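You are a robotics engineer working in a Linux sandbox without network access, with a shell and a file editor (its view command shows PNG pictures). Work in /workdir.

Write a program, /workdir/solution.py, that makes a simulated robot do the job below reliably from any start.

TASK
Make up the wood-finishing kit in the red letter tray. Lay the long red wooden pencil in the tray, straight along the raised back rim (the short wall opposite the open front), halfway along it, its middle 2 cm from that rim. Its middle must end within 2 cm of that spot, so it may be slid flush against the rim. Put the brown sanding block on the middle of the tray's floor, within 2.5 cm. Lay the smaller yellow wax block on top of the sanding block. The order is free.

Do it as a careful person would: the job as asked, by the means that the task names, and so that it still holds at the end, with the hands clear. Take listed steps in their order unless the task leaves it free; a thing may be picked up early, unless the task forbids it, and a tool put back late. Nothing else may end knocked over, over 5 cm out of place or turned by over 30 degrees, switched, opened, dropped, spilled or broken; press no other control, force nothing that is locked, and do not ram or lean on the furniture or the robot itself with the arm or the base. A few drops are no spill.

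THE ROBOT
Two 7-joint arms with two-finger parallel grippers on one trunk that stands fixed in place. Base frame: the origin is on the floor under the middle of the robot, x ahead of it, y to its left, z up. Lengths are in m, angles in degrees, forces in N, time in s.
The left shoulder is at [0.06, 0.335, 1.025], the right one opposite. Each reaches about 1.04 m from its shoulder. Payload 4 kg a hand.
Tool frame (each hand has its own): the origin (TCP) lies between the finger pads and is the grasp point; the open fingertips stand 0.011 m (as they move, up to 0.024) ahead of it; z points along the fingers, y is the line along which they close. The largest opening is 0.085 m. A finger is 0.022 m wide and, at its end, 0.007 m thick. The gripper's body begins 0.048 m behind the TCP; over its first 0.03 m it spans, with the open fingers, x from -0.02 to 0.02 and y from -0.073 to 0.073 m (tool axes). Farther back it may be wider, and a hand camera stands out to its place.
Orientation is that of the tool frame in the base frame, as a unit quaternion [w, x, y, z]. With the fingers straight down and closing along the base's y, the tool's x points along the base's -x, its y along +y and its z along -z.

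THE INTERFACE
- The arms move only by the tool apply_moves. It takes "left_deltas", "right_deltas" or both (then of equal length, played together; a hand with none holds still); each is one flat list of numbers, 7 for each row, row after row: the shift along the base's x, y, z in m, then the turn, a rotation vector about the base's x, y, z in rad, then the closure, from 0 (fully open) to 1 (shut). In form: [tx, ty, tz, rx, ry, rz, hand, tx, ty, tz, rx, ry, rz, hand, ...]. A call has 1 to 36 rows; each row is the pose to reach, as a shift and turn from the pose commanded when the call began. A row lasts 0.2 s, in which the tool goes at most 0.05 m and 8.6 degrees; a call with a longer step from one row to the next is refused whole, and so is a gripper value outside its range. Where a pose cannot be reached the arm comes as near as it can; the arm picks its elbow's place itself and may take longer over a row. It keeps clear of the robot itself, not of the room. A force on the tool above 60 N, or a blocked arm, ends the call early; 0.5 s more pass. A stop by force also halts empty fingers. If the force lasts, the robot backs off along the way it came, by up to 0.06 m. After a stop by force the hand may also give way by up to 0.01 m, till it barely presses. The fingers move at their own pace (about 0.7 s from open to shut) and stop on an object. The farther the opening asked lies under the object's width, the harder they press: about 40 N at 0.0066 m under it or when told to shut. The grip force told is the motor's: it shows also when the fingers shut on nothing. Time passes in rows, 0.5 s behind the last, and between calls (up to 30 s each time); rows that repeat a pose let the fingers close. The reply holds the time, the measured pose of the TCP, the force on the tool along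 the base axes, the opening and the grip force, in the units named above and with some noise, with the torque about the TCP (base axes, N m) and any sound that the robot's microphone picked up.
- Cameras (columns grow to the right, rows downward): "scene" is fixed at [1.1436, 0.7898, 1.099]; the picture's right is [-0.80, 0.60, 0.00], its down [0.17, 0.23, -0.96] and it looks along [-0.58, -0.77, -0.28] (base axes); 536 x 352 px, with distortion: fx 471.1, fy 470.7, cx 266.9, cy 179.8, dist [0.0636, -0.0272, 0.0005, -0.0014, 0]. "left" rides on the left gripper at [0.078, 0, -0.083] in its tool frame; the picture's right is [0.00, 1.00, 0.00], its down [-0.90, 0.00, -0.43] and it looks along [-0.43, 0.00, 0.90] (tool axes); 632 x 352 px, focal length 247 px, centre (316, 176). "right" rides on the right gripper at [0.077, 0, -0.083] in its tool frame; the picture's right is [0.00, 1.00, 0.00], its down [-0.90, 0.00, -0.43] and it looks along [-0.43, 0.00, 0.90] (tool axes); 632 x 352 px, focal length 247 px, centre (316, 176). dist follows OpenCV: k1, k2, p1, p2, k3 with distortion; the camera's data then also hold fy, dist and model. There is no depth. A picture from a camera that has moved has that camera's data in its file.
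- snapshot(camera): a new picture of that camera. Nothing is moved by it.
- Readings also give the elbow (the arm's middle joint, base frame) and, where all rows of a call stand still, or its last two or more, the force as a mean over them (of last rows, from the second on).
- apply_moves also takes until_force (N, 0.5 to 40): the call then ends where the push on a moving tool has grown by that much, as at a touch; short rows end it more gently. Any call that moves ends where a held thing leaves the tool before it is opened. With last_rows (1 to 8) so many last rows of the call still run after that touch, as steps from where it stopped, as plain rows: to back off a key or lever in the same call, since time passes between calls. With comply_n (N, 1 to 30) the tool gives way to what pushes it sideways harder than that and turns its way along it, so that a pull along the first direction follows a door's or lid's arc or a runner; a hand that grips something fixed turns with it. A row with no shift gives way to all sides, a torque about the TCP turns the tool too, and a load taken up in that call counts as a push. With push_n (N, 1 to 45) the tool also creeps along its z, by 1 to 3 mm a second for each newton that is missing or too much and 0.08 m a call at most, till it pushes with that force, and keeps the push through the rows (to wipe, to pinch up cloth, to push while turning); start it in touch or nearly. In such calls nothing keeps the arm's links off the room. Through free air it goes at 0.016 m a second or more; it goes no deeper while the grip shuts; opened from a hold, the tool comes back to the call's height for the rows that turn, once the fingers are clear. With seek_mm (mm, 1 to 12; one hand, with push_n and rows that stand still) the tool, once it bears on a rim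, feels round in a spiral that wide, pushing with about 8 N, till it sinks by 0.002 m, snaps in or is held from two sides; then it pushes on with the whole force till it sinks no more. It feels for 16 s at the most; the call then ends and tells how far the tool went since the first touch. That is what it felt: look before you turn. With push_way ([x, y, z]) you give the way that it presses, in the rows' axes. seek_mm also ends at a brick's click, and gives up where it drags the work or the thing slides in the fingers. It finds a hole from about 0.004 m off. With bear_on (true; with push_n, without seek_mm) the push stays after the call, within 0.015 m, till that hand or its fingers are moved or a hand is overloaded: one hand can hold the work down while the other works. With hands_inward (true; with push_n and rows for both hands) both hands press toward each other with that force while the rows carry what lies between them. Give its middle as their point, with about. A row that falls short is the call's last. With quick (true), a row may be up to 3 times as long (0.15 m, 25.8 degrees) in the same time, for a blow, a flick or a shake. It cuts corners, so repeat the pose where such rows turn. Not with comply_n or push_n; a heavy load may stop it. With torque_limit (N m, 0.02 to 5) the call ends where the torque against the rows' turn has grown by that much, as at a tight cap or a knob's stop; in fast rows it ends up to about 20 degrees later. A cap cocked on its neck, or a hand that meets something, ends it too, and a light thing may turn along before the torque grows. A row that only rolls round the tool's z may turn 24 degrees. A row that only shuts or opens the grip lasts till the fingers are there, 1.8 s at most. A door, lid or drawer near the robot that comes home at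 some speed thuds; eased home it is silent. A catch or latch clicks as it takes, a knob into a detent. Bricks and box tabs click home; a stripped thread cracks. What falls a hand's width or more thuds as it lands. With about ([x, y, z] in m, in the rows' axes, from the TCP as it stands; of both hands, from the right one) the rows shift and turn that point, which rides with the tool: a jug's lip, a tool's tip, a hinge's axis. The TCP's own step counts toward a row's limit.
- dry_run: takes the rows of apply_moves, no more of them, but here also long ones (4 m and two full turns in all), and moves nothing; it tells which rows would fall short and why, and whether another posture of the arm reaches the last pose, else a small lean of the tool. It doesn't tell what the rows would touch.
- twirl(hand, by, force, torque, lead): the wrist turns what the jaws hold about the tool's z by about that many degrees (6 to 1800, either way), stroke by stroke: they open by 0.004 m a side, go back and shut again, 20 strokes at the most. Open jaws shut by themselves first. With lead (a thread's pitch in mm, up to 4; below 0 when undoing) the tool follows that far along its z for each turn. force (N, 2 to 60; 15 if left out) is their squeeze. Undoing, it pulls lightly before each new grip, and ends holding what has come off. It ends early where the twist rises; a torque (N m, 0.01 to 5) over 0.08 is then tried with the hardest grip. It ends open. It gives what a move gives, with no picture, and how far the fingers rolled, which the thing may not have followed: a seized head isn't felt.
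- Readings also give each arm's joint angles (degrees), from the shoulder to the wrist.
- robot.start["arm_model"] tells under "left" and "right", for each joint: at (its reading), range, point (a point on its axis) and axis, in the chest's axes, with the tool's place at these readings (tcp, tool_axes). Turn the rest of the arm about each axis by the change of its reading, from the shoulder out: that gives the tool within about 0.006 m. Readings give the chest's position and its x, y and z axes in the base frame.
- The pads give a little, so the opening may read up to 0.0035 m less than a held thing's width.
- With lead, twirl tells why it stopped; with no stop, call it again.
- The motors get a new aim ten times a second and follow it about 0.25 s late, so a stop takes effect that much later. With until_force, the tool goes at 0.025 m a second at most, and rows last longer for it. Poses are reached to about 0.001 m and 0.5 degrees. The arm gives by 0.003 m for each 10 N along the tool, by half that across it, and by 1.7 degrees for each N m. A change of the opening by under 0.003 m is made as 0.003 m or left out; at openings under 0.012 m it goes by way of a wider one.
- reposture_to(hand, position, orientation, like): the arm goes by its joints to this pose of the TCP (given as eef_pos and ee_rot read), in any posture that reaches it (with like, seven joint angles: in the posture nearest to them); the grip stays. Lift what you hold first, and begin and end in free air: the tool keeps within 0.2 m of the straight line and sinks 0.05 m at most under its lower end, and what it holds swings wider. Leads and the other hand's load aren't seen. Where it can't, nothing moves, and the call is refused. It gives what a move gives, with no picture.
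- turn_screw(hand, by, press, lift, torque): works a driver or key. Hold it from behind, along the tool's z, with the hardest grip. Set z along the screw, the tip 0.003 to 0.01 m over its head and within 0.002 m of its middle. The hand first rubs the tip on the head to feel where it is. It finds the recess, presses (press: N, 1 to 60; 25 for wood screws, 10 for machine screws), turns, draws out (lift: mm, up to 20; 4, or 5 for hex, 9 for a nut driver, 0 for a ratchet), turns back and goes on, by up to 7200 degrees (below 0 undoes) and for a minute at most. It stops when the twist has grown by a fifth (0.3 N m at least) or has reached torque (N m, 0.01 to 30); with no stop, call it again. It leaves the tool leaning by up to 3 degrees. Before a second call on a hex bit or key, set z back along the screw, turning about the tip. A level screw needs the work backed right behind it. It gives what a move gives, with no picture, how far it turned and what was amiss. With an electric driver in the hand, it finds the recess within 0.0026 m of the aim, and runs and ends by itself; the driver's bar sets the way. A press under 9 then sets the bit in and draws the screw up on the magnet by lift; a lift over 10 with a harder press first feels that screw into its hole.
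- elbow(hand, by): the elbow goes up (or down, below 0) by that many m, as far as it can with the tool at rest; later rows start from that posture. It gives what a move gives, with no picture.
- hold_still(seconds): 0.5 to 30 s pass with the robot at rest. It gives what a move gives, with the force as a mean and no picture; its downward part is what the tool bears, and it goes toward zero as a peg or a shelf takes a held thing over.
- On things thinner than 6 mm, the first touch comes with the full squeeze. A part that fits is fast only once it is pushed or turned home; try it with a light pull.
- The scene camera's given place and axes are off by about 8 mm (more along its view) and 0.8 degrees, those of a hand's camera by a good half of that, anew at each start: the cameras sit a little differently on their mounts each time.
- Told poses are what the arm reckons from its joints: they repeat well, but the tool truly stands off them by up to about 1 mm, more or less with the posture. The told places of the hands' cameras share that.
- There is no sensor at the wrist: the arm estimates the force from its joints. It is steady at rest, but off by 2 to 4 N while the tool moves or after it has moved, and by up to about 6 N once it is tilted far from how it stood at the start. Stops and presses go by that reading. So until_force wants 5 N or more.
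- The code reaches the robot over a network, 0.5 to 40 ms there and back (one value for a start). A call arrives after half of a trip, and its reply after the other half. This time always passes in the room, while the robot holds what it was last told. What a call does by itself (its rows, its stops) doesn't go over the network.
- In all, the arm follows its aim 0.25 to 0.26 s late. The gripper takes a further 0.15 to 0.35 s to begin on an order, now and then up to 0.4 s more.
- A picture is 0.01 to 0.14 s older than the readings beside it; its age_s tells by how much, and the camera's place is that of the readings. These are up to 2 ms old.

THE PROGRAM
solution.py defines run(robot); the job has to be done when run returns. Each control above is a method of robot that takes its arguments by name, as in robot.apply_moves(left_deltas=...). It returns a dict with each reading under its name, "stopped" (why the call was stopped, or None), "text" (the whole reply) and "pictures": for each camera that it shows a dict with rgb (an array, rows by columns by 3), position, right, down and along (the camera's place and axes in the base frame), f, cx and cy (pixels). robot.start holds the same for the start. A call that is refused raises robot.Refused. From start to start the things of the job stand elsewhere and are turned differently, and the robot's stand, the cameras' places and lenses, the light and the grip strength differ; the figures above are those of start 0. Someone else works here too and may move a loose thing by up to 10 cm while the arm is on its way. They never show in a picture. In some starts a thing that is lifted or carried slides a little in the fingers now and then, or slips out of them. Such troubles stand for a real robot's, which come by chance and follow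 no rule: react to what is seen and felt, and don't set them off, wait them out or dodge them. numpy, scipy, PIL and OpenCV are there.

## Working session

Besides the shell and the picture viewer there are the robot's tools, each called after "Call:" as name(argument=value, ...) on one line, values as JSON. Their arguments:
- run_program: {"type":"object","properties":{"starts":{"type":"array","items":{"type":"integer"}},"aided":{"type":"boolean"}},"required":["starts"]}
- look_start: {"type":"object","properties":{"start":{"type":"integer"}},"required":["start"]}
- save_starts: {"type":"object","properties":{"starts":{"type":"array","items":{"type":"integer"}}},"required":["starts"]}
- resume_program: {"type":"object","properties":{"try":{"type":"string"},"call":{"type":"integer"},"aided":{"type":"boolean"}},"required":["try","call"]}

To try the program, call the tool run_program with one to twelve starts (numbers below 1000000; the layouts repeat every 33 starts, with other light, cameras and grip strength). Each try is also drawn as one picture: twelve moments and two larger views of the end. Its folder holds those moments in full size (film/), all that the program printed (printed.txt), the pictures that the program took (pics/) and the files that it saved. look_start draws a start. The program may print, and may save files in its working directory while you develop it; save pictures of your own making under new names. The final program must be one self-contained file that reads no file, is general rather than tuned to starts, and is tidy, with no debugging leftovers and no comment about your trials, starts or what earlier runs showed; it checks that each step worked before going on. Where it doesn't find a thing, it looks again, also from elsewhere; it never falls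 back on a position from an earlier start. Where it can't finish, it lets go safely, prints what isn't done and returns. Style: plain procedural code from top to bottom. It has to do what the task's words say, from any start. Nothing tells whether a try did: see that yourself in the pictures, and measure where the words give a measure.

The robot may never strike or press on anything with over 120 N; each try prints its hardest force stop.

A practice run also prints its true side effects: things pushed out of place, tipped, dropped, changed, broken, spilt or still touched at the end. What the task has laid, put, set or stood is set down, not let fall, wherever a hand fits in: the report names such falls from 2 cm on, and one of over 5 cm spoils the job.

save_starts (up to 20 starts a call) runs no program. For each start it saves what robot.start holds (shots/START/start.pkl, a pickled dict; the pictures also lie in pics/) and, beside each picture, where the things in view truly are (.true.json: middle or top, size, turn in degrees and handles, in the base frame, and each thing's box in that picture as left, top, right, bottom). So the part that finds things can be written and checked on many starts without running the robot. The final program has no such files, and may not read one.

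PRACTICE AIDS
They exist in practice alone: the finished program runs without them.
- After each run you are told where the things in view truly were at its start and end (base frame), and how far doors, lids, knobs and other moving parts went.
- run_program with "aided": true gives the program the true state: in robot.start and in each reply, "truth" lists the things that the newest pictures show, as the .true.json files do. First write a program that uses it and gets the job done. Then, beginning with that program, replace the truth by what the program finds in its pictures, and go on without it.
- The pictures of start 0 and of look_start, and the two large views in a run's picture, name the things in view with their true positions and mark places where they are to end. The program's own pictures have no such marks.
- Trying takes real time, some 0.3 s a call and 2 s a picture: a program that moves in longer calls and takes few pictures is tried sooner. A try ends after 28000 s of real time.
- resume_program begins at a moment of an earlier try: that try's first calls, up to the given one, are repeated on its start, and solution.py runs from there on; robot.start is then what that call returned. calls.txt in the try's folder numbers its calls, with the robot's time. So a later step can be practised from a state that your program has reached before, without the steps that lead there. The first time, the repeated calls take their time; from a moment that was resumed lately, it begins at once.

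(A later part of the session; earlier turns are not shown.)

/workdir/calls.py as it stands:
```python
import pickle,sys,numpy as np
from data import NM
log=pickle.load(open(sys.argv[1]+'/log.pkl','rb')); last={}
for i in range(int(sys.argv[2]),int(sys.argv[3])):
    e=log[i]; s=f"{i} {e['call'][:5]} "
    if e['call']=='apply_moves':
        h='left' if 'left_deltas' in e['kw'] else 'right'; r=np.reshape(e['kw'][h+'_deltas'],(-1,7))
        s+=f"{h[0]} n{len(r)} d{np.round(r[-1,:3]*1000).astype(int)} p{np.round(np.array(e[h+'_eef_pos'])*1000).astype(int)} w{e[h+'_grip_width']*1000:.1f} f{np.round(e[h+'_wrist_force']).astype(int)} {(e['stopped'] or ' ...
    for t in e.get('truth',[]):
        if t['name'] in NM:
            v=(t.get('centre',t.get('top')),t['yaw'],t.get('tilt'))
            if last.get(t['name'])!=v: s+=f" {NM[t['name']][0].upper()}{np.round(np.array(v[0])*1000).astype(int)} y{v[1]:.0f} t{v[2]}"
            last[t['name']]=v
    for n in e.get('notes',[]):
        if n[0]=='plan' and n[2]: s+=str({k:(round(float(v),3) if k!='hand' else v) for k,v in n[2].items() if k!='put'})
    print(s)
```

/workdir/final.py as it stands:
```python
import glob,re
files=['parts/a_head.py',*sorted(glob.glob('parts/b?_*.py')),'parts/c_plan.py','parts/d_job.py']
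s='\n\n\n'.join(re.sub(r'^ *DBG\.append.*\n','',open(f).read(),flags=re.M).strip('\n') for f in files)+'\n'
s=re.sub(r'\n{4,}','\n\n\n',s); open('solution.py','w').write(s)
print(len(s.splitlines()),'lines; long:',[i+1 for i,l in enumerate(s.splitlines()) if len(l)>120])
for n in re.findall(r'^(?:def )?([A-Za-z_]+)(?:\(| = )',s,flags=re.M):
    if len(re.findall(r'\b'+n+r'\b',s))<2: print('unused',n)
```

Call:
run_program(starts=[315,314,308], aided=true)

```text
start 315: the program ran to its end; ended at 373 s after 141 calls; force stops 0; side effects: none; picture: runs/037_start315/film.png
truly, at the start (base frame, m): pencil middle [0.582, 0.345, 0.744], turned -90.0 degrees; offcut tray top [0.71, -0.02, 0.744], turned -90.0 degrees; sanding block middle [0.529, -0.218, 0.755], turned -90.0 degrees; beeswax block middle [0.666, 0.313, 0.751], turned -163.0 degrees; letter tray middle [0.71, -0.02, 0.772], turned -90.0 degrees
truly, at the end (base frame, m): pencil middle [0.855, -0.021, 0.748], turned -90.0 degrees; offcut tray top [0.711, -0.02, 0.744], turned -90.0 degrees; sanding block middle [0.71, -0.02, 0.759], turned -180.0 degrees; beeswax block middle [0.709, -0.02, 0.785], turned -180.0 degrees; grey spacer middle [0.838, 0.184, 0.748], turned -90.0 degrees; letter tray middle [0.711, -0.02, 0.772], turned -90.0 degrees
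truly, parts that move: amber laser shield slides from 0 (shut) to 165 (open) mm: 165 at the start, 165 to 165 on the way, 165 at the end
The kit is made up.

start 314: the program ran to its end; ended at 353 s after 139 calls; force stops 0; side effects: none; picture: runs/037_start314/film.png
truly, at the start (base frame, m): pencil middle [0.738, 0.25, 0.744], turned -90.0 degrees; offcut tray top [0.76, -0.02, 0.744], turned -90.0 degrees; sanding block middle [0.634, -0.314, 0.755], turned -90.0 degrees; beeswax block middle [0.689, 0.408, 0.751], turned 14.0 degrees
truly, at the end (base frame, m): pencil middle [0.907, -0.023, 0.748], turned -91.0 degrees; offcut tray top [0.76, -0.02, 0.744], turned -90.0 degrees; sanding block middle [0.761, -0.02, 0.759], turned -180.0 degrees; beeswax block middle [0.761, -0.02, 0.785], turned 0.0 degrees; grey spacer middle [0.888, 0.183, 0.748], turned -90.0 degrees; letter tray middle [0.76, -0.02, 0.772], turned -90.0 degrees
truly, parts that move: amber laser shield slides from 0 (shut) to 165 (open) mm: 165 at the start, 165 to 165 on the way, 165 at the end; laser stop button slides from 0 (shut) to 5 (open) mm: 0 at the start, 0 to 0 on the way, 0 at the end
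The kit is made up.

start 308: the program ran to its end; ended at 334 s after 121 calls; force stops 0; side effects: none; picture: runs/037_start308/film.png
truly, at the start (base frame, m): pencil middle [0.633, 0.236, 0.744], turned -90.0 degrees; offcut tray top [0.735, -0.059, 0.744], turned 88.0 degrees; sanding block middle [0.829, -0.299, 0.755], turned -90.0 degrees; beeswax block middle [0.762, 0.385, 0.751], turned -126.0 degrees; letter tray middle [0.735, -0.059, 0.772], turned 88.0 degrees
truly, at the end (base frame, m): pencil middle [0.585, -0.056, 0.748], turned -93.0 degrees; offcut tray top [0.735, -0.059, 0.744], turned 88.0 degrees; sanding block middle [0.734, -0.06, 0.759], turned 178.0 degrees; beeswax block middle [0.734, -0.06, 0.785], turned 179.0 degrees; letter tray middle [0.735, -0.059, 0.772], turned 88.0 degrees
truly, parts that move: amber laser shield slides from 0 (shut) to 165 (open) mm: 165 at the start, 165 to 165 on the way, 165 at the end
The kit is made up.
```

```bash
cd /workdir && tail -3 solution.py | cut -c1-150 && python tr.py -q runs/037_* 2>&1 | cut -c1-200 | head -90
```

```text
    try: _run(w)
    finally: pickle.dump(log,open('log.pkl','wb'))
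DROPS.update({SANDER:['perch'],WAX:['perch']})
runs/037_start308
  31 TEST PERCH
  48 sanding block: can't be grasped where it lies; could not slide it
  97 TEST PERCH
  121 The kit is made up.
  => OK P 2 1 S 1 W 0
runs/037_start314
  31 TEST PERCH
  81 TEST PERCH
  139 The kit is made up.
  => OK P 4 1 S 1 W 0
runs/037_start315
  51 TEST PERCH
  68 sanding block: can't be grasped where it lies; could not slide it
  117 TEST PERCH
  141 The kit is made up.
  => OK P 5 0 S 1 W 1
```

```bash
cd /workdir && python tr.py runs/037_* 2>&1 | cut -c1-190 | head -90; python calls.py runs/037_start315 44 76 | grep -v "^[0-9]* snaps $" | cut -c1-200
```

```text
runs/037_start308
  6 plan l s180 p15 o-45 r0 t0 w32 c11.7
  19 pencil: set down
  22 survey(20)  P@[-150    3    8] y-93 t18
  22 plan r s180 p12 o0 r-12 t4 w85 c7.2
  31 TEST PERCH
  33 sanding block: it slipped out of the fingers
  42 survey(34)  S@[  41 -170   31] y176 t90
  42 plan None
  42 slide [-0.003 -0.04 ] ('r', 'press', 24)
  48 sanding block: can't be grasped where it lies; could not slide it
  57 survey(49)  S@[  39 -179   15] y177 t180
  57 plan r s0 p6 o0 r12 t4 w74 c10.2
  66 sanding block: it slipped out of the fingers
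  75 survey(67)  S@[ 0 -5 19] y-172 t180
  85 sanding block: set down
  88 survey(86)  S@[-1 -1 19] y178 t180
  97 TEST PERCH
  99 wax block: it slipped out of the fingers
  108 survey(100)  W@[18 73 15] y178 t180
  108 plan r s90 p24 o0 r-4 t4 w85 c7.2
  118 wax block: set down
  121 survey(119)  W@[-1 -1 45] y179 t180
  121 The kit is made up.
  => OK P 2 1 S 1 W 0
runs/037_start314
  19 pencil: set down
  22 survey(20)  P@[147  -3   8] y-91 t0
  31 TEST PERCH
  33 sanding block: it slipped out of the fingers
  42 survey(34)  S@[  -7 -127   80] y180 t0
  50 sanding block: it slipped out of the fingers
  59 survey(51)  S@[ 8 -3 19] y179 t0
  69 sanding block: set down
  72 survey(70)  S@[ 0  0 19] y-180 t0
  81 TEST PERCH
  83 wax block: it slipped out of the fingers
  100 wax block: it slipped out of the fingers
  109 survey(101)  W@[-58 387  11] y14 t0
  117 wax block: it slipped out of the fingers
  126 survey(118)  W@[-15 249  11] y13 t0
  136 wax block: set down
  139 survey(137)  W@[ 1  0 45] y0 t0
  139 The kit is made up.
  => OK P 4 1 S 1 W 0
runs/037_start315
  17 pencil: it slipped out of the fingers
  26 survey(18)  P@[-111  360    4] y-91 t0
  39 pencil: set down
  42 survey(40)  P@[144  -1   8] y-90 t36
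  51 TEST PERCH
  53 sanding block: it slipped out of the fingers
  62 survey(54)  S@[ -25 -184   31] y-164 t90
  62 plan None
  62 slide [ 0.01  -0.034] ('r', 'press', 0)
  68 sanding block: can't be grasped where it lies; could not slide it
  77 survey(69)  S@[ -22 -193   15] y-164 t180
  86 sanding block: it slipped out of the fingers
  95 survey(87)  S@[ 1 35 19] y179 t180
  105 sanding block: set down
  108 survey(106)  S@[-1  0 19] y-180 t180
  117 TEST PERCH
  119 wax block: it slipped out of the fingers
  128 survey(120)  W@[-69 126  76] y-180 t0
  138 wax block: set down
  141 survey(139)  W@[-2  0 45] y-180 t0
  141 The kit is made up.
  => OK P 5 0 S 1 W 1
44 apply r n11 d[  0   0 -51] p[ 528 -221  804] w85.1 f[-1 -2  0]  P[855 -21 748] y-90 t36 T[711 -20 744] y-90 tNone S[ 529 -218  755] y-90 t0 W[666 313 751] y-163 t0
46 apply r n11 d[  2   2 -40] p[ 529 -218  764] w85.1 f[0 0 0] 
47 apply r n3 d[0 0 0] p[ 530 -219  764] w61.9 f[ 1 -1 -1]  S[ 530 -218  755] y-90 t0
48 apply r n21 d[150  74 109] p[ 679 -146  872] w50.8 f[1 2 0] stopped in row 21 S[ 686 -204  771] y-165 t91
49 apply r n35 d[  0   0 -70] p[ 679 -145  830] w0.0 f[0 0 0] stopped in row 25 S[ 686 -204  771] y-164 t90
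50 apply r n3 d[0 0 1] p[ 680 -146  831] w77.7 f[-1 -1 -2] 
51 apply r n7 d[ 0  0 60] p[ 679 -146  891] w85.1 f[ 2 -1  0] 
52 apply r n3 d[0 0 0] p[ 679 -146  891] w0.0 f[ 2 -1 -1] 
53 apply r n4 d[-3  0 35] p[ 676 -145  925] w0.0 f[ 1 -1 -1] 
54 apply r n8 d[-108 -136  145] p[ 568 -282 1070] w85.1 f[1 0 0] 
57 apply l n8 d[  50 -209  -60] p[ 618   30 1010] w85.1 f[ 0 -2  0] 
59 apply l n8 d[-50 209  60] p[ 570  239 1069] w85.1 f[0 1 1] 
60 apply r n8 d[ 50 210 -60] p[ 619  -70 1010] w85.1 f[1 0 0] 
62 apply r n8 d[ -50 -211   60] p[ 568 -281 1071] w85.1 f[ 1 -1  0] 
63 apply r n20 d[ 122   60 -216] p[ 691 -221  855] w19.9 f[2 1 0] 
64 apply r n3 d[ -1   0 -13] p[ 690 -221  840] w19.9 f[1 0 0] 
65 apply r n21 d[  0   0 -40] p[ 690 -221  826] w19.9 f[ 1 -2  1] stopped in row 12 S[ 687 -204  771] y-164 t90
66 apply r n9 d[ 13 -43   0] p[ 703 -264  814] w19.9 f[2 0 0]  S[ 689 -213  755] y-164 t180
67 apply r n4 d[ 0  0 12] p[ 702 -264  826] w19.9 f[ 1  0 -2] 
68 apply r n4 d[ 0  0 35] p[ 702 -264  861] w19.9 f[ 0 -1  0] 
69 apply r n20 d[-134  -17  209] p[ 568 -282 1070] w85.1 f[1 0 0] 
72 apply l n8 d[  49 -210  -60] p[ 619   29 1009] w85.1 f[ 0  0 -3] 
74 apply l n8 d[-50 210  61] p[ 568  240 1070] w85.1 f[ 1 -1  3] 
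75 apply r n8 d[ 50 210 -60] p[ 618  -71 1009] w85.1 f[1 1 1] 
```

```bash
cd /workdir && for a in "314 43 51" "315 78 87" "308 58 67"; do set -- $a; echo $1; python calls.py runs/037_start$1 $2 $3 | grep -v "^[0-9]* snaps $" | sed -E 's/ (P|T|W)\[[^]]*\] y-?[0-9]+ t[A-Za-z0-9]+//g' | cut -c1-150; done
```

```text
314
43 apply r n8 d[ 130  135 -199] p[ 750 -144  871] w85.1 f[0 0 1]  S[ 753 -147  820] y180 t0
44 apply r n1 d[-1  0  0] p[ 748 -145  870] w85.1 f[1 1 1] 
46 apply r n11 d[  2  -2 -39] p[ 751 -147  831] w85.1 f[2 1 2] 
47 apply r n3 d[0 0 0] p[ 751 -147  831] w62.0 f[2 1 2] 
48 apply r n7 d[  6 126  43] p[757 -20 874] w25.3 f[0 0 2] stopped in row 7  S[768 -23 759] y179 t0
49 apply r n3 d[0 0 0] p[757 -20 874] w0.0 f[0 1 2] 
50 apply r n4 d[-9  0 34] p[747 -20 908] w0.0 f[2 0 1] 
315
78 apply r n8 d[ 120   62 -216] p[ 689 -219  856] w85.1 f[ 1 -1  0]  S[ 689 -213  755] y-164 t180
79 apply r n10 d[ -1   0 -46] p[ 687 -219  808] w85.1 f[1 0 0] 
81 apply r n11 d[  1   4 -39] p[ 688 -216  770] w85.1 f[ 1 -2 -1] 
82 apply r n3 d[0 0 0] p[ 688 -216  770] w64.4 f[1 1 1]  S[ 689 -214  755] y-164 t180
83 apply r n12 d[ 19 195 109] p[707 -21 879] w64.4 f[-1  0 -2]  S[709 -19 864] y-180 t180
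84 apply r n20 d[  1   0 -99] p[710 -21 799] w6.3 f[ 0 -1  4] stopped in row 18 S[713  11 759] y179 t180
85 apply r n3 d[0 0 0] p[710 -20 799] w0.0 f[ 1 -1  1] stopped in row 2  S[712  15 759] y179 t180
86 apply r n5 d[-7 -4 56] p[703 -25 855] w0.0 f[0 1 0] 
308
58 apply r n9 d[ 179   71 -215] p[ 774 -249  856] w74.4 f[ 1 -1  2]  S[ 774 -238  755] y177 t180
59 apply r n10 d[  0   0 -46] p[ 774 -249  809] w74.4 f[0 2 0] 
61 apply r n11 d[  0   8 -38] p[ 774 -242  772] w74.0 f[ 0 -2  2] 
62 apply r n3 d[0 0 0] p[ 774 -242  772] w64.8 f[-1 -1  4]  S[ 774 -239  755] y177 t180
63 apply r n11 d[-40 180 109] p[733 -61 881] w64.8 f[ 1  0 -1]  S[733 -58 863] y179 t180
64 apply r n20 d[  0  -1 -99] p[733 -62 838] w52.8 f[ 1 -2  1] stopped in row 9  S[735 -64 759] y-172 t180
65 apply r n3 d[0 0 0] p[733 -62 838] w0.0 f[ 1 -2  0] 
66 apply r n4 d[-3 -6 34] p[730 -69 873] w0.0 f[ 1  0 -3] 
```

```bash
cd /workdir && python final.py && cp solution.py v4_solution.py && diff v3_solution.py solution.py | grep -c '^[<>]'; grep -n -i -E "DBG|pickle|open\(|truth|DROPS" solution.py
```

```text
1372 lines; long: []
unused run
32
```

Call:
run_program(starts=[400,401,402,403,404,405,406,407,408,409,410])

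```text
start 400: the program ran to its end; ended at 311 s after 122 calls; force stops 0; side effects: none; picture: runs/038_start400/film.png
truly, at the start (base frame, m): pencil middle [0.599, 0.292, 0.744], turned -90.0 degrees; offcut tray top [0.66, 0.03, 0.744], turned -90.0 degrees; sanding block middle [0.575, -0.254, 0.755], turned -90.0 degrees; beeswax block middle [0.528, 0.236, 0.751], turned -168.0 degrees; letter tray middle [0.66, 0.03, 0.772], turned -90.0 degrees; grey spacer middle [0.788, 0.233, 0.748], turned -90.0 degrees
truly, at the end (base frame, m): pencil middle [0.808, 0.03, 0.748], turned -90.0 degrees; offcut tray top [0.66, 0.03, 0.744], turned -90.0 degrees; sanding block middle [0.662, 0.029, 0.759], turned -180.0 degrees; beeswax block middle [0.66, 0.029, 0.785], turned 180.0 degrees; grey spacer middle [0.788, 0.233, 0.748], turned -90.0 degrees; letter tray middle [0.66, 0.03, 0.772], turned -90.0 degrees
truly, parts that move: amber laser shield slides from 0 (shut) to 165 (open) mm: 165 at the start, 165 to 165 on the way, 165 at the end; laser stop button slides from 0 (shut) to 5 (open) mm: 0 at the start, 0 to 0 on the way, 0 at the end
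pencil: it slipped out of the fingers
pencil: it slipped out of the fingers
pencil: set down
sanding block: it slipped out of the fingers
sanding block: it slipped out of the fingers
sanding block: set down
wax block: set down
The kit is made up.

start 401: the program ran to its end; ended at 157 s after 54 calls; force stops 0; side effects: none; picture: runs/038_start401/film.png
truly, at the start (base frame, m): pencil middle [0.698, 0.325, 0.744], turned -90.0 degrees; offcut tray top [0.71, -0.07, 0.744], turned -90.0 degrees; sanding block middle [0.755, -0.359, 0.755], turned -90.0 degrees; beeswax block middle [0.59, 0.238, 0.751], turned -59.0 degrees; letter tray middle [0.71, -0.07, 0.772], turned -90.0 degrees
truly, at the end (base frame, m): pencil middle [0.855, -0.071, 0.748], turned -91.0 degrees; offcut tray top [0.711, -0.07, 0.744], turned -90.0 degrees; sanding block middle [0.709, -0.071, 0.759], turned 179.0 degrees; beeswax block middle [0.708, -0.073, 0.785], turned 0.0 degrees; grey spacer middle [0.838, 0.134, 0.748], turned -90.0 degrees; letter tray middle [0.711, -0.07, 0.772], turned -90.0 degrees
truly, parts that move: amber laser shield slides from 0 (shut) to 165 (open) mm: 165 at the start, 165 to 165 on the way, 165 at the end
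pencil: set down
sanding block: set down
wax block: set down
The kit is made up.

start 402: the program ran to its end; ended at 127 s after 48 calls; force stops 0; side effects: none; picture: runs/038_start402/film.png
truly, at the start (base frame, m): pencil middle [0.567, 0.325, 0.744], turned -90.0 degrees; offcut tray top [0.71, -0.02, 0.744], turned -90.0 degrees; sanding block middle [0.529, -0.288, 0.755], turned -90.0 degrees; beeswax block middle [0.743, 0.366, 0.751], turned 113.0 degrees
truly, at the end (base frame, m): pencil middle [0.86, -0.021, 0.748], turned -91.0 degrees; offcut tray top [0.711, -0.02, 0.744], turned -90.0 degrees; sanding block middle [0.71, -0.021, 0.759], turned -180.0 degrees; beeswax block middle [0.71, -0.021, 0.785], turned 180.0 degrees; grey spacer middle [0.838, 0.184, 0.748], turned -90.0 degrees; letter tray middle [0.711, -0.02, 0.772], turned -90.0 degrees
truly, parts that move: amber laser shield slides from 0 (shut) to 165 (open) mm: 165 at the start, 165 to 165 on the way, 165 at the end; laser stop button slides from 0 (shut) to 5 (open) mm: 0 at the start, 0 to 0 on the way, 0 at the end
pencil: set down
sanding block: set down
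wax block: set down
The kit is made up.

start 403: the program ran to its end; ended at 286 s after 112 calls; force stops 0; side effects: none; picture: runs/038_start403/film.png
truly, at the start (base frame, m): pencil middle [0.609, 0.369, 0.744], turned -90.0 degrees; offcut tray top [0.71, -0.02, 0.744], turned -90.0 degrees; sanding block middle [0.761, -0.291, 0.755], turned -90.0 degrees; beeswax block middle [0.747, 0.22, 0.751], turned 104.0 degrees; letter tray middle [0.71, -0.02, 0.772], turned -90.0 degrees
truly, at the end (base frame, m): pencil middle [0.857, -0.022, 0.748], turned -90.0 degrees; offcut tray top [0.71, -0.02, 0.744], turned -90.0 degrees; sanding block middle [0.71, -0.021, 0.759], turned -180.0 degrees; beeswax block middle [0.709, -0.021, 0.785], turned 180.0 degrees; grey spacer middle [0.838, 0.184, 0.748], turned -90.0 degrees; letter tray middle [0.71, -0.02, 0.772], turned -90.0 degrees
truly, parts that move: amber laser shield slides from 0 (shut) to 165 (open) mm: 165 at the start, 165 to 165 on the way, 165 at the end
pencil: it slipped out of the fingers
pencil: it slipped out of the fingers
pencil: set down
sanding block: it slipped out of the fingers
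sanding block: set down
wax block: set down
The kit is made up.

start 404: the program ran to its end; ended at 128 s after 48 calls; force stops 0; side effects: none; picture: runs/038_start404/film.png
truly, at the start (base frame, m): pencil middle [0.629, 0.352, 0.744], turned -90.0 degrees; offcut tray top [0.66, -0.02, 0.744], turned -90.0 degrees; sanding block middle [0.587, -0.234, 0.755], turned -90.0 degrees; beeswax block middle [0.55, 0.331, 0.751], turned -118.0 degrees; letter tray middle [0.66, -0.02, 0.772], turned -90.0 degrees; grey spacer middle [0.788, 0.183, 0.748], turned -90.0 degrees; metal card middle [0.819, 0.141, 0.743], turned -90.0 degrees
truly, at the end (base frame, m): pencil middle [0.807, -0.023, 0.748], turned -90.0 degrees; offcut tray top [0.661, -0.021, 0.744], turned -90.0 degrees; sanding block middle [0.663, -0.021, 0.759], turned 179.0 degrees; beeswax block middle [0.663, -0.018, 0.785], turned -1.0 degrees; grey spacer middle [0.788, 0.183, 0.748], turned -90.0 degrees; letter tray middle [0.661, -0.021, 0.772], turned -90.0 degrees
truly, parts that move: amber laser shield slides from 0 (shut) to 165 (open) mm: 165 at the start, 165 to 165 on the way, 165 at the end
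pencil: set down
sanding block: set down
wax block: set down
The kit is made up.

start 405: the program ran to its end; ended at 181 s after 68 calls; force stops 0; side effects: none; picture: runs/038_start405/film.png
truly, at the start (base frame, m): pencil middle [0.612, 0.411, 0.744], turned -90.0 degrees; offcut tray top [0.71, 0.03, 0.744], turned -90.0 degrees; sanding block middle [0.706, -0.168, 0.755], turned -90.0 degrees; beeswax block middle [0.711, 0.371, 0.751], turned -136.0 degrees; letter tray middle [0.71, 0.03, 0.772], turned -90.0 degrees
truly, at the end (base frame, m): pencil middle [0.858, 0.03, 0.748], turned -91.0 degrees; offcut tray top [0.711, 0.03, 0.744], turned -90.0 degrees; sanding block middle [0.712, 0.03, 0.759], turned 180.0 degrees; beeswax block middle [0.712, 0.03, 0.785], turned 0.0 degrees; grey spacer middle [0.838, 0.234, 0.748], turned -90.0 degrees; letter tray middle [0.711, 0.03, 0.772], turned -90.0 degrees
truly, parts that move: amber laser shield slides from 0 (shut) to 165 (open) mm: 165 at the start, 165 to 165 on the way, 165 at the end
pencil: it slipped out of the fingers
pencil: set down
sanding block: set down
wax block: set down
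The kit is made up.

start 406: the program ran to its end; ended at 174 s after 65 calls; force stops 0; side effects: none; picture: runs/038_start406/film.png
truly, at the start (base frame, m): pencil middle [0.674, 0.385, 0.744], turned -90.0 degrees; offcut tray top [0.71, 0.03, 0.744], turned -90.0 degrees; sanding block middle [0.623, -0.203, 0.755], turned -90.0 degrees; beeswax block middle [0.743, 0.444, 0.751], turned 77.0 degrees; letter tray middle [0.71, 0.03, 0.772], turned -90.0 degrees; grey spacer middle [0.838, 0.234, 0.748], turned -90.0 degrees
truly, at the end (base frame, m): pencil middle [0.857, 0.031, 0.748], turned -90.0 degrees; offcut tray top [0.711, 0.03, 0.744], turned -90.0 degrees; sanding block middle [0.712, 0.03, 0.759], turned 180.0 degrees; beeswax block middle [0.712, 0.029, 0.785], turned 180.0 degrees; grey spacer middle [0.838, 0.234, 0.748], turned -90.0 degrees; letter tray middle [0.711, 0.03, 0.772], turned -90.0 degrees
pencil: set down
sanding block: set down
wax block: it slipped out of the fingers
wax block: set down
The kit is made up.

start 407: the program ran to its end; ended at 241 s after 79 calls; force stops 0; side effects: none; picture: runs/038_start407/film.png
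truly, at the start (base frame, m): pencil middle [0.633, 0.236, 0.744], turned -90.0 degrees; offcut tray top [0.735, -0.059, 0.744], turned 88.0 degrees; sanding block middle [0.829, -0.299, 0.755], turned -90.0 degrees; beeswax block middle [0.762, 0.385, 0.751], turned -126.0 degrees; letter tray middle [0.735, -0.059, 0.772], turned 88.0 degrees
truly, at the end (base frame, m): pencil middle [0.586, -0.054, 0.748], turned -92.0 degrees; offcut tray top [0.735, -0.059, 0.744], turned 88.0 degrees; sanding block middle [0.733, -0.06, 0.759], turned 179.0 degrees; beeswax block middle [0.732, -0.06, 0.785], turned -1.0 degrees; letter tray middle [0.735, -0.059, 0.772], turned 88.0 degrees
truly, parts that move: amber laser shield slides from 0 (shut) to 165 (open) mm: 165 at the start, 165 to 165 on the way, 165 at the end
pencil: set down
sanding block: set down
wax block: it no longer lies where it was seen
wax block: set down
The kit is made up.

start 408: the program ran to its end; ended at 174 s after 68 calls; force stops 0; side effects: none; picture: runs/038_start408/film.png
truly, at the start (base frame, m): pencil middle [0.573, 0.349, 0.744], turned -90.0 degrees; offcut tray top [0.71, 0.03, 0.744], turned -90.0 degrees; sanding block middle [0.685, -0.241, 0.755], turned -90.0 degrees; beeswax block middle [0.74, 0.268, 0.751], turned 118.0 degrees
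truly, at the end (base frame, m): pencil middle [0.856, 0.029, 0.748], turned -91.0 degrees; offcut tray top [0.71, 0.03, 0.744], turned -90.0 degrees; sanding block middle [0.71, 0.028, 0.759], turned 180.0 degrees; beeswax block middle [0.709, 0.029, 0.785], turned 180.0 degrees; grey spacer middle [0.838, 0.233, 0.748], turned -90.0 degrees; letter tray middle [0.71, 0.03, 0.772], turned -90.0 degrees
pencil: it slipped out of the fingers
pencil: set down
sanding block: set down
wax block: set down
The kit is made up.

start 409: the program ran to its end; ended at 216 s after 82 calls; force stops 0; side effects: none; picture: runs/038_start409/film.png
truly, at the start (base frame, m): pencil middle [0.602, 0.231, 0.744], turned -90.0 degrees; offcut tray top [0.66, -0.02, 0.744], turned -90.0 degrees; sanding block middle [0.478, -0.316, 0.755], turned -90.0 degrees; beeswax block middle [0.51, 0.349, 0.751], turned 39.0 degrees; letter tray middle [0.66, -0.02, 0.772], turned -90.0 degrees; grey spacer middle [0.788, 0.183, 0.748], turned -90.0 degrees; metal card middle [0.819, 0.141, 0.743], turned -90.0 degrees; metal card middle [0.818, 0.14, 0.74], turned -90.0 degrees; grey spacer middle [0.847, 0.183, 0.748], turned -90.0 degrees
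truly, at the end (base frame, m): pencil middle [0.808, -0.022, 0.748], turned -90.0 degrees; offcut tray top [0.661, -0.021, 0.744], turned -90.0 degrees; sanding block middle [0.661, -0.02, 0.759], turned 180.0 degrees; beeswax block middle [0.661, -0.02, 0.785], turned 0.0 degrees; grey spacer middle [0.788, 0.183, 0.748], turned -90.0 degrees; letter tray middle [0.661, -0.021, 0.772], turned -90.0 degrees
pencil: set down
sanding block: set down
wax block: it slipped out of the fingers
wax block: it slipped out of the fingers
wax block: set down
The kit is made up.

start 410: the program ran to its end; ended at 234 s after 87 calls; force stops 0; side effects: none; picture: runs/038_start410/film.png
truly, at the start (base frame, m): pencil middle [0.581, 0.3, 0.744], turned -90.0 degrees; offcut tray top [0.71, -0.07, 0.744], turned -90.0 degrees; sanding block middle [0.613, -0.287, 0.755], turned -90.0 degrees; beeswax block middle [0.715, 0.302, 0.751], turned 57.0 degrees; letter tray middle [0.71, -0.07, 0.772], turned -90.0 degrees; grey spacer middle [0.838, 0.133, 0.748], turned -90.0 degrees
truly, at the end (base frame, m): pencil middle [0.858, -0.073, 0.748], turned -90.0 degrees; offcut tray top [0.71, -0.07, 0.744], turned -90.0 degrees; sanding block middle [0.708, -0.073, 0.759], turned 180.0 degrees; beeswax block middle [0.707, -0.076, 0.785], turned -1.0 degrees; grey spacer middle [0.838, 0.133, 0.748], turned -90.0 degrees; letter tray middle [0.71, -0.07, 0.772], turned -90.0 degrees
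truly, parts that move: amber laser shield slides from 0 (shut) to 165 (open) mm: 165 at the start, 165 to 165 on the way, 165 at the end
pencil: it slipped out of the fingers
pencil: set down
sanding block: it no longer lies where it was seen
sanding block: set down
wax block: set down
The kit is made up.
```

```bash
cd /workdir && python - <<'EOF'
import glob
from PIL import Image, ImageDraw
runs=[400,403,405,408,410]
o=Image.new('RGB',(330*3,230*4),'white')
for k,s in enumerate(runs):
    fs=sorted(glob.glob(f'runs/038_start{s}/pics/*_left.png'))
    calls=[l.split() for l in open(f'runs/038_start{s}/calls.txt')]
    print(s,[f[-12:-9] for f in fs[:7]],' '.join(c[1]+c[3][0] for c in calls[8:24]))
    idx=[int(f[-12:-9]) for f in fs]
    j=[i for i in range(1,len(idx)) if idx[i]-idx[i-1]>9][0]
    for r,f in enumerate((fs[2],fs[j])):
        im=Image.open(f).convert('RGB').crop((200,20,600,300)).resize((330,230)); ImageDraw.Draw(im).text((4,4),f'{s} '+('before','after')[r],fill='blue')
        o.paste(im,(330*(k%3),230*(2*(k//3)+r)))
o.save('pslips.png')
EOF
```

```text
400 ['000', '005', '007', '012', '025', '029', '038'] 40.5s 42.2a 43.7a 45.2a 46.0a 47.5a 48.9a 50.0a 51.4a 55.5a 55.5s 55.5s 63.3a 63.3s 65.5a 67.8a
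403 ['000', '005', '007', '011', '020', '033', '037'] 33.2a 35.4a 35.4s 37.6a 57.1a 60.6a 60.6s 62.4a 64.7a 66.1a 66.8a 68.5a 70.1a 71.2a 72.5a 76.7a
405 ['000', '005', '007', '012', '025', '029', '038'] 39.9s 41.9a 43.4a 45.1a 45.8a 47.4a 49.0a 50.1a 51.5a 55.6a 55.6s 55.7s 61.6a 61.7s 63.8a 66.1a
408 ['000', '005', '007', '012', '025', '029', '038'] 37.5s 39.3a 40.8a 42.3a 43.0a 44.6a 46.5a 47.6a 49.0a 53.1a 53.1s 53.1s 60.5a 60.5s 62.7a 65.0a
410 ['000', '005', '007', '011', '020', '033', '037'] 33.1a 35.4a 35.4s 37.5a 56.5a 59.8a 59.8s 61.6a 63.1a 64.6a 65.3a 67.0a 68.6a 69.7a 71.0a 75.1a
```

View /workdir/pslips.png

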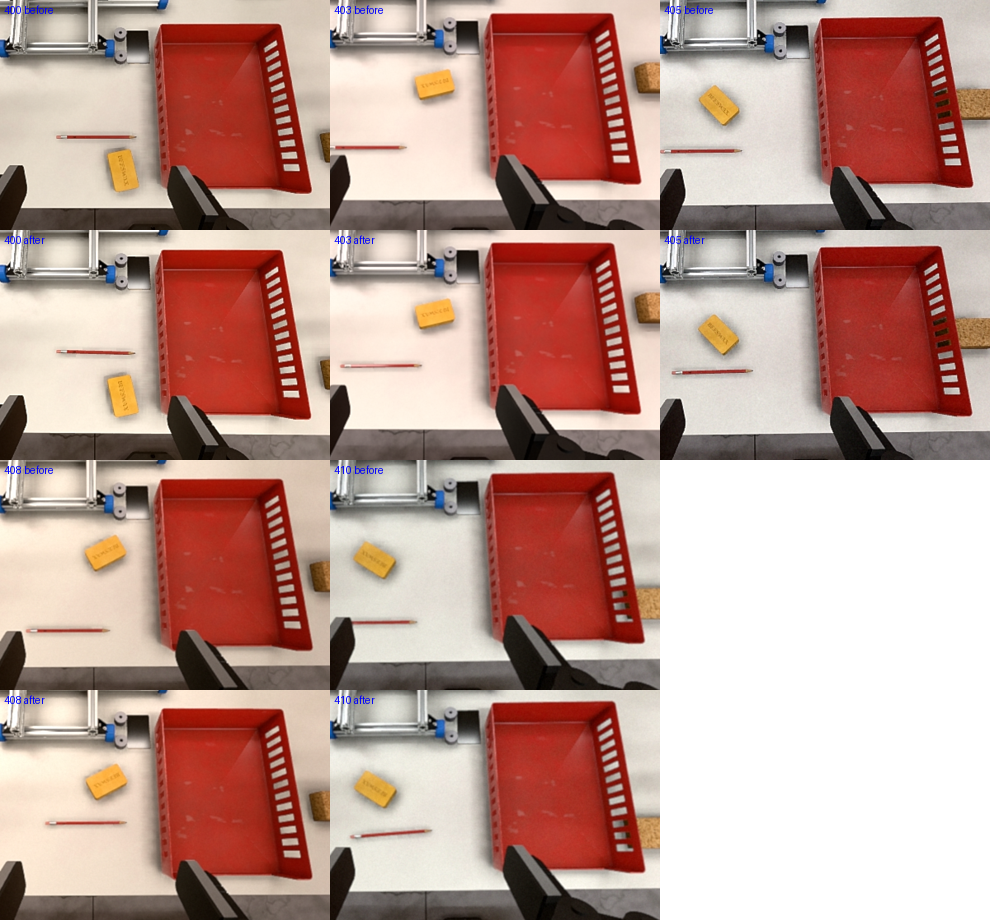

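```bash
cd /workdir && cmp solution.py v4_solution.py && echo same
```

```text
same
```

Call:
run_program(starts=[411,412,413,414,415,416,417,418,419,420,421])

```text
start 411: the program ran to its end; ended at 260 s after 104 calls; force stops 0; side effects: none; picture: runs/039_start411/film.png
truly, at the start (base frame, m): pencil middle [0.666, 0.354, 0.744], turned -90.0 degrees; offcut tray top [0.76, -0.02, 0.744], turned -90.0 degrees; sanding block middle [0.639, -0.314, 0.755], turned -90.0 degrees; beeswax block middle [0.763, 0.392, 0.751], turned -131.0 degrees; letter tray middle [0.76, -0.02, 0.772], turned -90.0 degrees
truly, at the end (base frame, m): pencil middle [0.91, -0.018, 0.748], turned -90.0 degrees; offcut tray top [0.761, -0.02, 0.744], turned -90.0 degrees; sanding block middle [0.76, -0.02, 0.759], turned 180.0 degrees; beeswax block middle [0.759, -0.019, 0.785], turned -180.0 degrees; grey spacer middle [0.888, 0.184, 0.748], turned -90.0 degrees; letter tray middle [0.761, -0.02, 0.772], turned -90.0 degrees
truly, parts that move: amber laser shield slides from 0 (shut) to 165 (open) mm: 165 at the start, 165 to 165 on the way, 165 at the end
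pencil: it slipped out of the fingers
pencil: set down
sanding block: set down
wax block: it slipped out of the fingers
wax block: it no longer lies where it was seen
wax block: set down
The kit is made up.

start 412: the program ran to its end; ended at 123 s after 48 calls; force stops 0; side effects: none; picture: runs/039_start412/film.png
truly, at the start (base frame, m): pencil middle [0.604, 0.373, 0.744], turned -90.0 degrees; offcut tray top [0.71, -0.02, 0.744], turned -90.0 degrees; sanding block middle [0.569, -0.313, 0.755], turned -90.0 degrees; beeswax block middle [0.63, 0.227, 0.751], turned 81.0 degrees; letter tray middle [0.71, -0.02, 0.772], turned -90.0 degrees
truly, at the end (base frame, m): pencil middle [0.856, -0.018, 0.748], turned -91.0 degrees; offcut tray top [0.71, -0.02, 0.744], turned -90.0 degrees; sanding block middle [0.709, -0.02, 0.759], turned 180.0 degrees; beeswax block middle [0.708, -0.019, 0.785], turned 180.0 degrees; grey spacer middle [0.838, 0.183, 0.748], turned -90.0 degrees; letter tray middle [0.71, -0.02, 0.772], turned -90.0 degrees
truly, parts that move: amber laser shield slides from 0 (shut) to 165 (open) mm: 165 at the start, 165 to 165 on the way, 165 at the end; laser stop button slides from 0 (shut) to 5 (open) mm: 0 at the start, 0 to 0 on the way, 0 at the end
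pencil: set down
sanding block: set down
wax block: set down
The kit is made up.

start 413: the program ran to its end; ended at 121 s after 48 calls; force stops 0; side effects: none; picture: runs/039_start413/film.png
truly, at the start (base frame, m): pencil middle [0.738, 0.25, 0.744], turned -90.0 degrees; offcut tray top [0.76, -0.02, 0.744], turned -90.0 degrees; sanding block middle [0.634, -0.314, 0.755], turned -90.0 degrees; beeswax block middle [0.689, 0.408, 0.751], turned 14.0 degrees
truly, at the end (base frame, m): pencil middle [0.907, -0.021, 0.748], turned -91.0 degrees; offcut tray top [0.76, -0.02, 0.744], turned -90.0 degrees; sanding block middle [0.76, -0.021, 0.759], turned -179.0 degrees; beeswax block middle [0.761, -0.021, 0.785], turned 1.0 degrees; grey spacer middle [0.888, 0.183, 0.748], turned -90.0 degrees; letter tray middle [0.76, -0.02, 0.772], turned -90.0 degrees
truly, parts that move: amber laser shield slides from 0 (shut) to 165 (open) mm: 165 at the start, 165 to 165 on the way, 165 at the end
pencil: set down
sanding block: set down
wax block: set down
The kit is made up.

start 414: the program ran to its end; ended at 229 s after 93 calls; force stops 0; side effects: none; picture: runs/039_start414/film.png
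truly, at the start (base frame, m): pencil middle [0.582, 0.345, 0.744], turned -90.0 degrees; offcut tray top [0.71, -0.02, 0.744], turned -90.0 degrees; sanding block middle [0.529, -0.218, 0.755], turned -90.0 degrees; beeswax block middle [0.666, 0.313, 0.751], turned -163.0 degrees; letter tray middle [0.71, -0.02, 0.772], turned -90.0 degrees
truly, at the end (base frame, m): pencil middle [0.861, -0.023, 0.748], turned -90.0 degrees; offcut tray top [0.71, -0.02, 0.744], turned -90.0 degrees; sanding block middle [0.712, -0.021, 0.759], turned 180.0 degrees; beeswax block middle [0.712, -0.022, 0.785], turned 179.0 degrees; grey spacer middle [0.838, 0.183, 0.748], turned -90.0 degrees; letter tray middle [0.71, -0.02, 0.772], turned -90.0 degrees
pencil: it slipped out of the fingers
pencil: it slipped out of the fingers
pencil: set down
sanding block: set down
wax block: set down
The kit is made up.

start 415: the program ran to its end; ended at 127 s after 48 calls; force stops 0; side effects: none; picture: runs/039_start415/film.png
truly, at the start (base frame, m): pencil middle [0.625, 0.302, 0.744], turned -90.0 degrees; offcut tray top [0.76, -0.02, 0.744], turned -90.0 degrees; sanding block middle [0.759, -0.284, 0.755], turned -90.0 degrees; beeswax block middle [0.792, 0.377, 0.751], turned -49.0 degrees; letter tray middle [0.76, -0.02, 0.772], turned -90.0 degrees
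truly, at the end (base frame, m): pencil middle [0.909, -0.02, 0.748], turned -91.0 degrees; offcut tray top [0.76, -0.02, 0.744], turned -90.0 degrees; sanding block middle [0.76, -0.021, 0.759], turned 180.0 degrees; beeswax block middle [0.762, -0.019, 0.785], turned 0.0 degrees; grey spacer middle [0.888, 0.183, 0.748], turned -90.0 degrees; letter tray middle [0.76, -0.02, 0.772], turned -90.0 degrees
truly, parts that move: amber laser shield slides from 0 (shut) to 165 (open) mm: 165 at the start, 165 to 165 on the way, 165 at the end
pencil: set down
sanding block: set down
wax block: set down
The kit is made up.

start 416: the program ran to its end; ended at 122 s after 48 calls; force stops 0; side effects: none; picture: runs/039_start416/film.png
truly, at the start (base frame, m): pencil middle [0.676, 0.364, 0.744], turned -90.0 degrees; offcut tray top [0.71, -0.02, 0.744], turned -90.0 degrees; sanding block middle [0.586, -0.309, 0.755], turned -90.0 degrees; beeswax block middle [0.647, 0.183, 0.751], turned -9.0 degrees; letter tray middle [0.71, -0.02, 0.772], turned -90.0 degrees
truly, at the end (base frame, m): pencil middle [0.857, -0.02, 0.748], turned -91.0 degrees; offcut tray top [0.711, -0.02, 0.744], turned -90.0 degrees; sanding block middle [0.711, -0.019, 0.759], turned 180.0 degrees; beeswax block middle [0.708, -0.022, 0.785], turned 0.0 degrees; grey spacer middle [0.838, 0.183, 0.748], turned -90.0 degrees; letter tray middle [0.711, -0.02, 0.772], turned -90.0 degrees
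truly, parts that move: amber laser shield slides from 0 (shut) to 165 (open) mm: 165 at the start, 165 to 165 on the way, 165 at the end; laser stop button slides from 0 (shut) to 5 (open) mm: 0 at the start, 0 to 0 on the way, 0 at the end
pencil: set down
sanding block: set down
wax block: set down
The kit is made up.

start 417: the program ran to its end; ended at 131 s after 47 calls; force stops 0; side effects: none; picture: runs/039_start417/film.png
truly, at the start (base frame, m): pencil middle [0.737, 0.338, 0.744], turned -90.0 degrees; offcut tray top [0.76, -0.02, 0.744], turned -90.0 degrees; sanding block middle [0.771, -0.277, 0.755], turned -90.0 degrees; beeswax block middle [0.606, 0.253, 0.751], turned -63.0 degrees
truly, at the end (base frame, m): pencil middle [0.907, -0.023, 0.748], turned -91.0 degrees; offcut tray top [0.76, -0.02, 0.744], turned -90.0 degrees; sanding block middle [0.759, -0.022, 0.759], turned 180.0 degrees; beeswax block middle [0.763, -0.021, 0.785], turned 0.0 degrees; grey spacer middle [0.888, 0.183, 0.748], turned -90.0 degrees; letter tray middle [0.76, -0.02, 0.772], turned -90.0 degrees
truly, parts that move: amber laser shield slides from 0 (shut) to 165 (open) mm: 165 at the start, 165 to 165 on the way, 165 at the end
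pencil: set down
sanding block: set down
wax block: set down
The kit is made up.

start 418: the program ran to its end; ended at 255 s after 102 calls; force stops 0; side effects: none; picture: runs/039_start418/film.png
truly, at the start (base frame, m): pencil middle [0.648, 0.335, 0.744], turned -90.0 degrees; offcut tray top [0.76, -0.02, 0.744], turned -90.0 degrees; sanding block middle [0.645, -0.274, 0.755], turned -90.0 degrees; beeswax block middle [0.807, 0.42, 0.751], turned -128.0 degrees; letter tray middle [0.76, -0.02, 0.772], turned -90.0 degrees; grey spacer middle [0.888, 0.184, 0.748], turned -90.0 degrees
truly, at the end (base frame, m): pencil middle [0.909, -0.019, 0.748], turned -92.0 degrees; offcut tray top [0.761, -0.02, 0.744], turned -90.0 degrees; sanding block middle [0.761, -0.022, 0.759], turned 180.0 degrees; beeswax block middle [0.76, -0.022, 0.785], turned 180.0 degrees; grey spacer middle [0.888, 0.184, 0.748], turned -90.0 degrees; letter tray middle [0.761, -0.02, 0.772], turned -90.0 degrees
truly, parts that move: amber laser shield slides from 0 (shut) to 165 (open) mm: 165 at the start, 165 to 165 on the way, 165 at the end
pencil: it slipped out of the fingers
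pencil: set down
sanding block: set down
wax block: it slipped out of the fingers
wax block: it slipped out of the fingers
wax block: set down
The kit is made up.

start 419: the program ran to its end; ended at 124 s after 48 calls; force stops 0; side effects: none; picture: runs/039_start419/film.png
truly, at the start (base frame, m): pencil middle [0.606, 0.381, 0.744], turned -90.0 degrees; offcut tray top [0.66, -0.02, 0.744], turned -90.0 degrees; sanding block middle [0.652, -0.304, 0.755], turned -90.0 degrees; beeswax block middle [0.67, 0.156, 0.751], turned 174.0 degrees; letter tray middle [0.66, -0.02, 0.772], turned -90.0 degrees; grey spacer middle [0.788, 0.183, 0.748], turned -90.0 degrees; metal card middle [0.819, 0.141, 0.743], turned -90.0 degrees; metal card middle [0.818, 0.14, 0.74], turned -90.0 degrees; grey spacer middle [0.847, 0.183, 0.748], turned -90.0 degrees
truly, at the end (base frame, m): pencil middle [0.806, -0.021, 0.748], turned -89.0 degrees; offcut tray top [0.66, -0.02, 0.744], turned -90.0 degrees; sanding block middle [0.659, -0.021, 0.759], turned 180.0 degrees; beeswax block middle [0.658, -0.019, 0.785], turned 179.0 degrees; grey spacer middle [0.788, 0.183, 0.748], turned -90.0 degrees; letter tray middle [0.66, -0.02, 0.772], turned -90.0 degrees
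truly, parts that move: amber laser shield slides from 0 (shut) to 165 (open) mm: 165 at the start, 165 to 165 on the way, 165 at the end; laser stop button slides from 0 (shut) to 5 (open) mm: 0 at the start, 0 to 0 on the way, 0 at the end
pencil: set down
sanding block: set down
wax block: set down
The kit is made up.

start 420: the program ran to its end; ended at 126 s after 48 calls; force stops 0; side effects: none; picture: runs/039_start420/film.png
truly, at the start (base frame, m): pencil middle [0.605, 0.368, 0.744], turned -90.0 degrees; offcut tray top [0.66, -0.02, 0.744], turned -90.0 degrees; sanding block middle [0.532, -0.299, 0.755], turned -90.0 degrees; beeswax block middle [0.677, 0.306, 0.751], turned -7.0 degrees; letter tray middle [0.66, -0.02, 0.772], turned -90.0 degrees
truly, at the end (base frame, m): pencil middle [0.808, -0.023, 0.748], turned -89.0 degrees; offcut tray top [0.661, -0.02, 0.744], turned -90.0 degrees; sanding block middle [0.662, -0.023, 0.759], turned -180.0 degrees; beeswax block middle [0.66, -0.023, 0.785], turned 1.0 degrees; grey spacer middle [0.788, 0.184, 0.748], turned -90.0 degrees; letter tray middle [0.661, -0.02, 0.772], turned -90.0 degrees
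truly, parts that move: amber laser shield slides from 0 (shut) to 165 (open) mm: 165 at the start, 165 to 165 on the way, 165 at the end; laser stop button slides from 0 (shut) to 5 (open) mm: 0 at the start, 0 to 0 on the way, 0 at the end
pencil: set down
sanding block: set down
wax block: set down
The kit is made up.

start 421: the program ran to its end; ended at 184 s after 66 calls; force stops 0; side effects: none; picture: runs/039_start421/film.png
truly, at the start (base frame, m): pencil middle [0.57, 0.263, 0.744], turned -90.0 degrees; offcut tray top [0.66, -0.02, 0.744], turned -90.0 degrees; sanding block middle [0.597, -0.261, 0.755], turned -90.0 degrees; beeswax block middle [0.635, 0.318, 0.751], turned -10.0 degrees; letter tray middle [0.66, -0.02, 0.772], turned -90.0 degrees; grey spacer middle [0.788, 0.184, 0.748], turned -90.0 degrees; metal card middle [0.819, 0.141, 0.743], turned -90.0 degrees; metal card middle [0.819, 0.141, 0.742], turned -90.0 degrees; metal card middle [0.818, 0.14, 0.74], turned -90.0 degrees; grey spacer middle [0.847, 0.184, 0.748], turned -90.0 degrees
truly, at the end (base frame, m): pencil middle [0.807, -0.021, 0.748], turned -90.0 degrees; offcut tray top [0.66, -0.02, 0.744], turned -90.0 degrees; sanding block middle [0.66, -0.021, 0.759], turned -180.0 degrees; beeswax block middle [0.66, -0.021, 0.785], turned 0.0 degrees; grey spacer middle [0.788, 0.184, 0.748], turned -90.0 degrees; letter tray middle [0.66, -0.02, 0.772], turned -90.0 degrees
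truly, parts that move: amber laser shield slides from 0 (shut) to 165 (open) mm: 165 at the start, 165 to 165 on the way, 165 at the end
pencil: set down
sanding block: set down
wax block: set down
The kit is made up.
```

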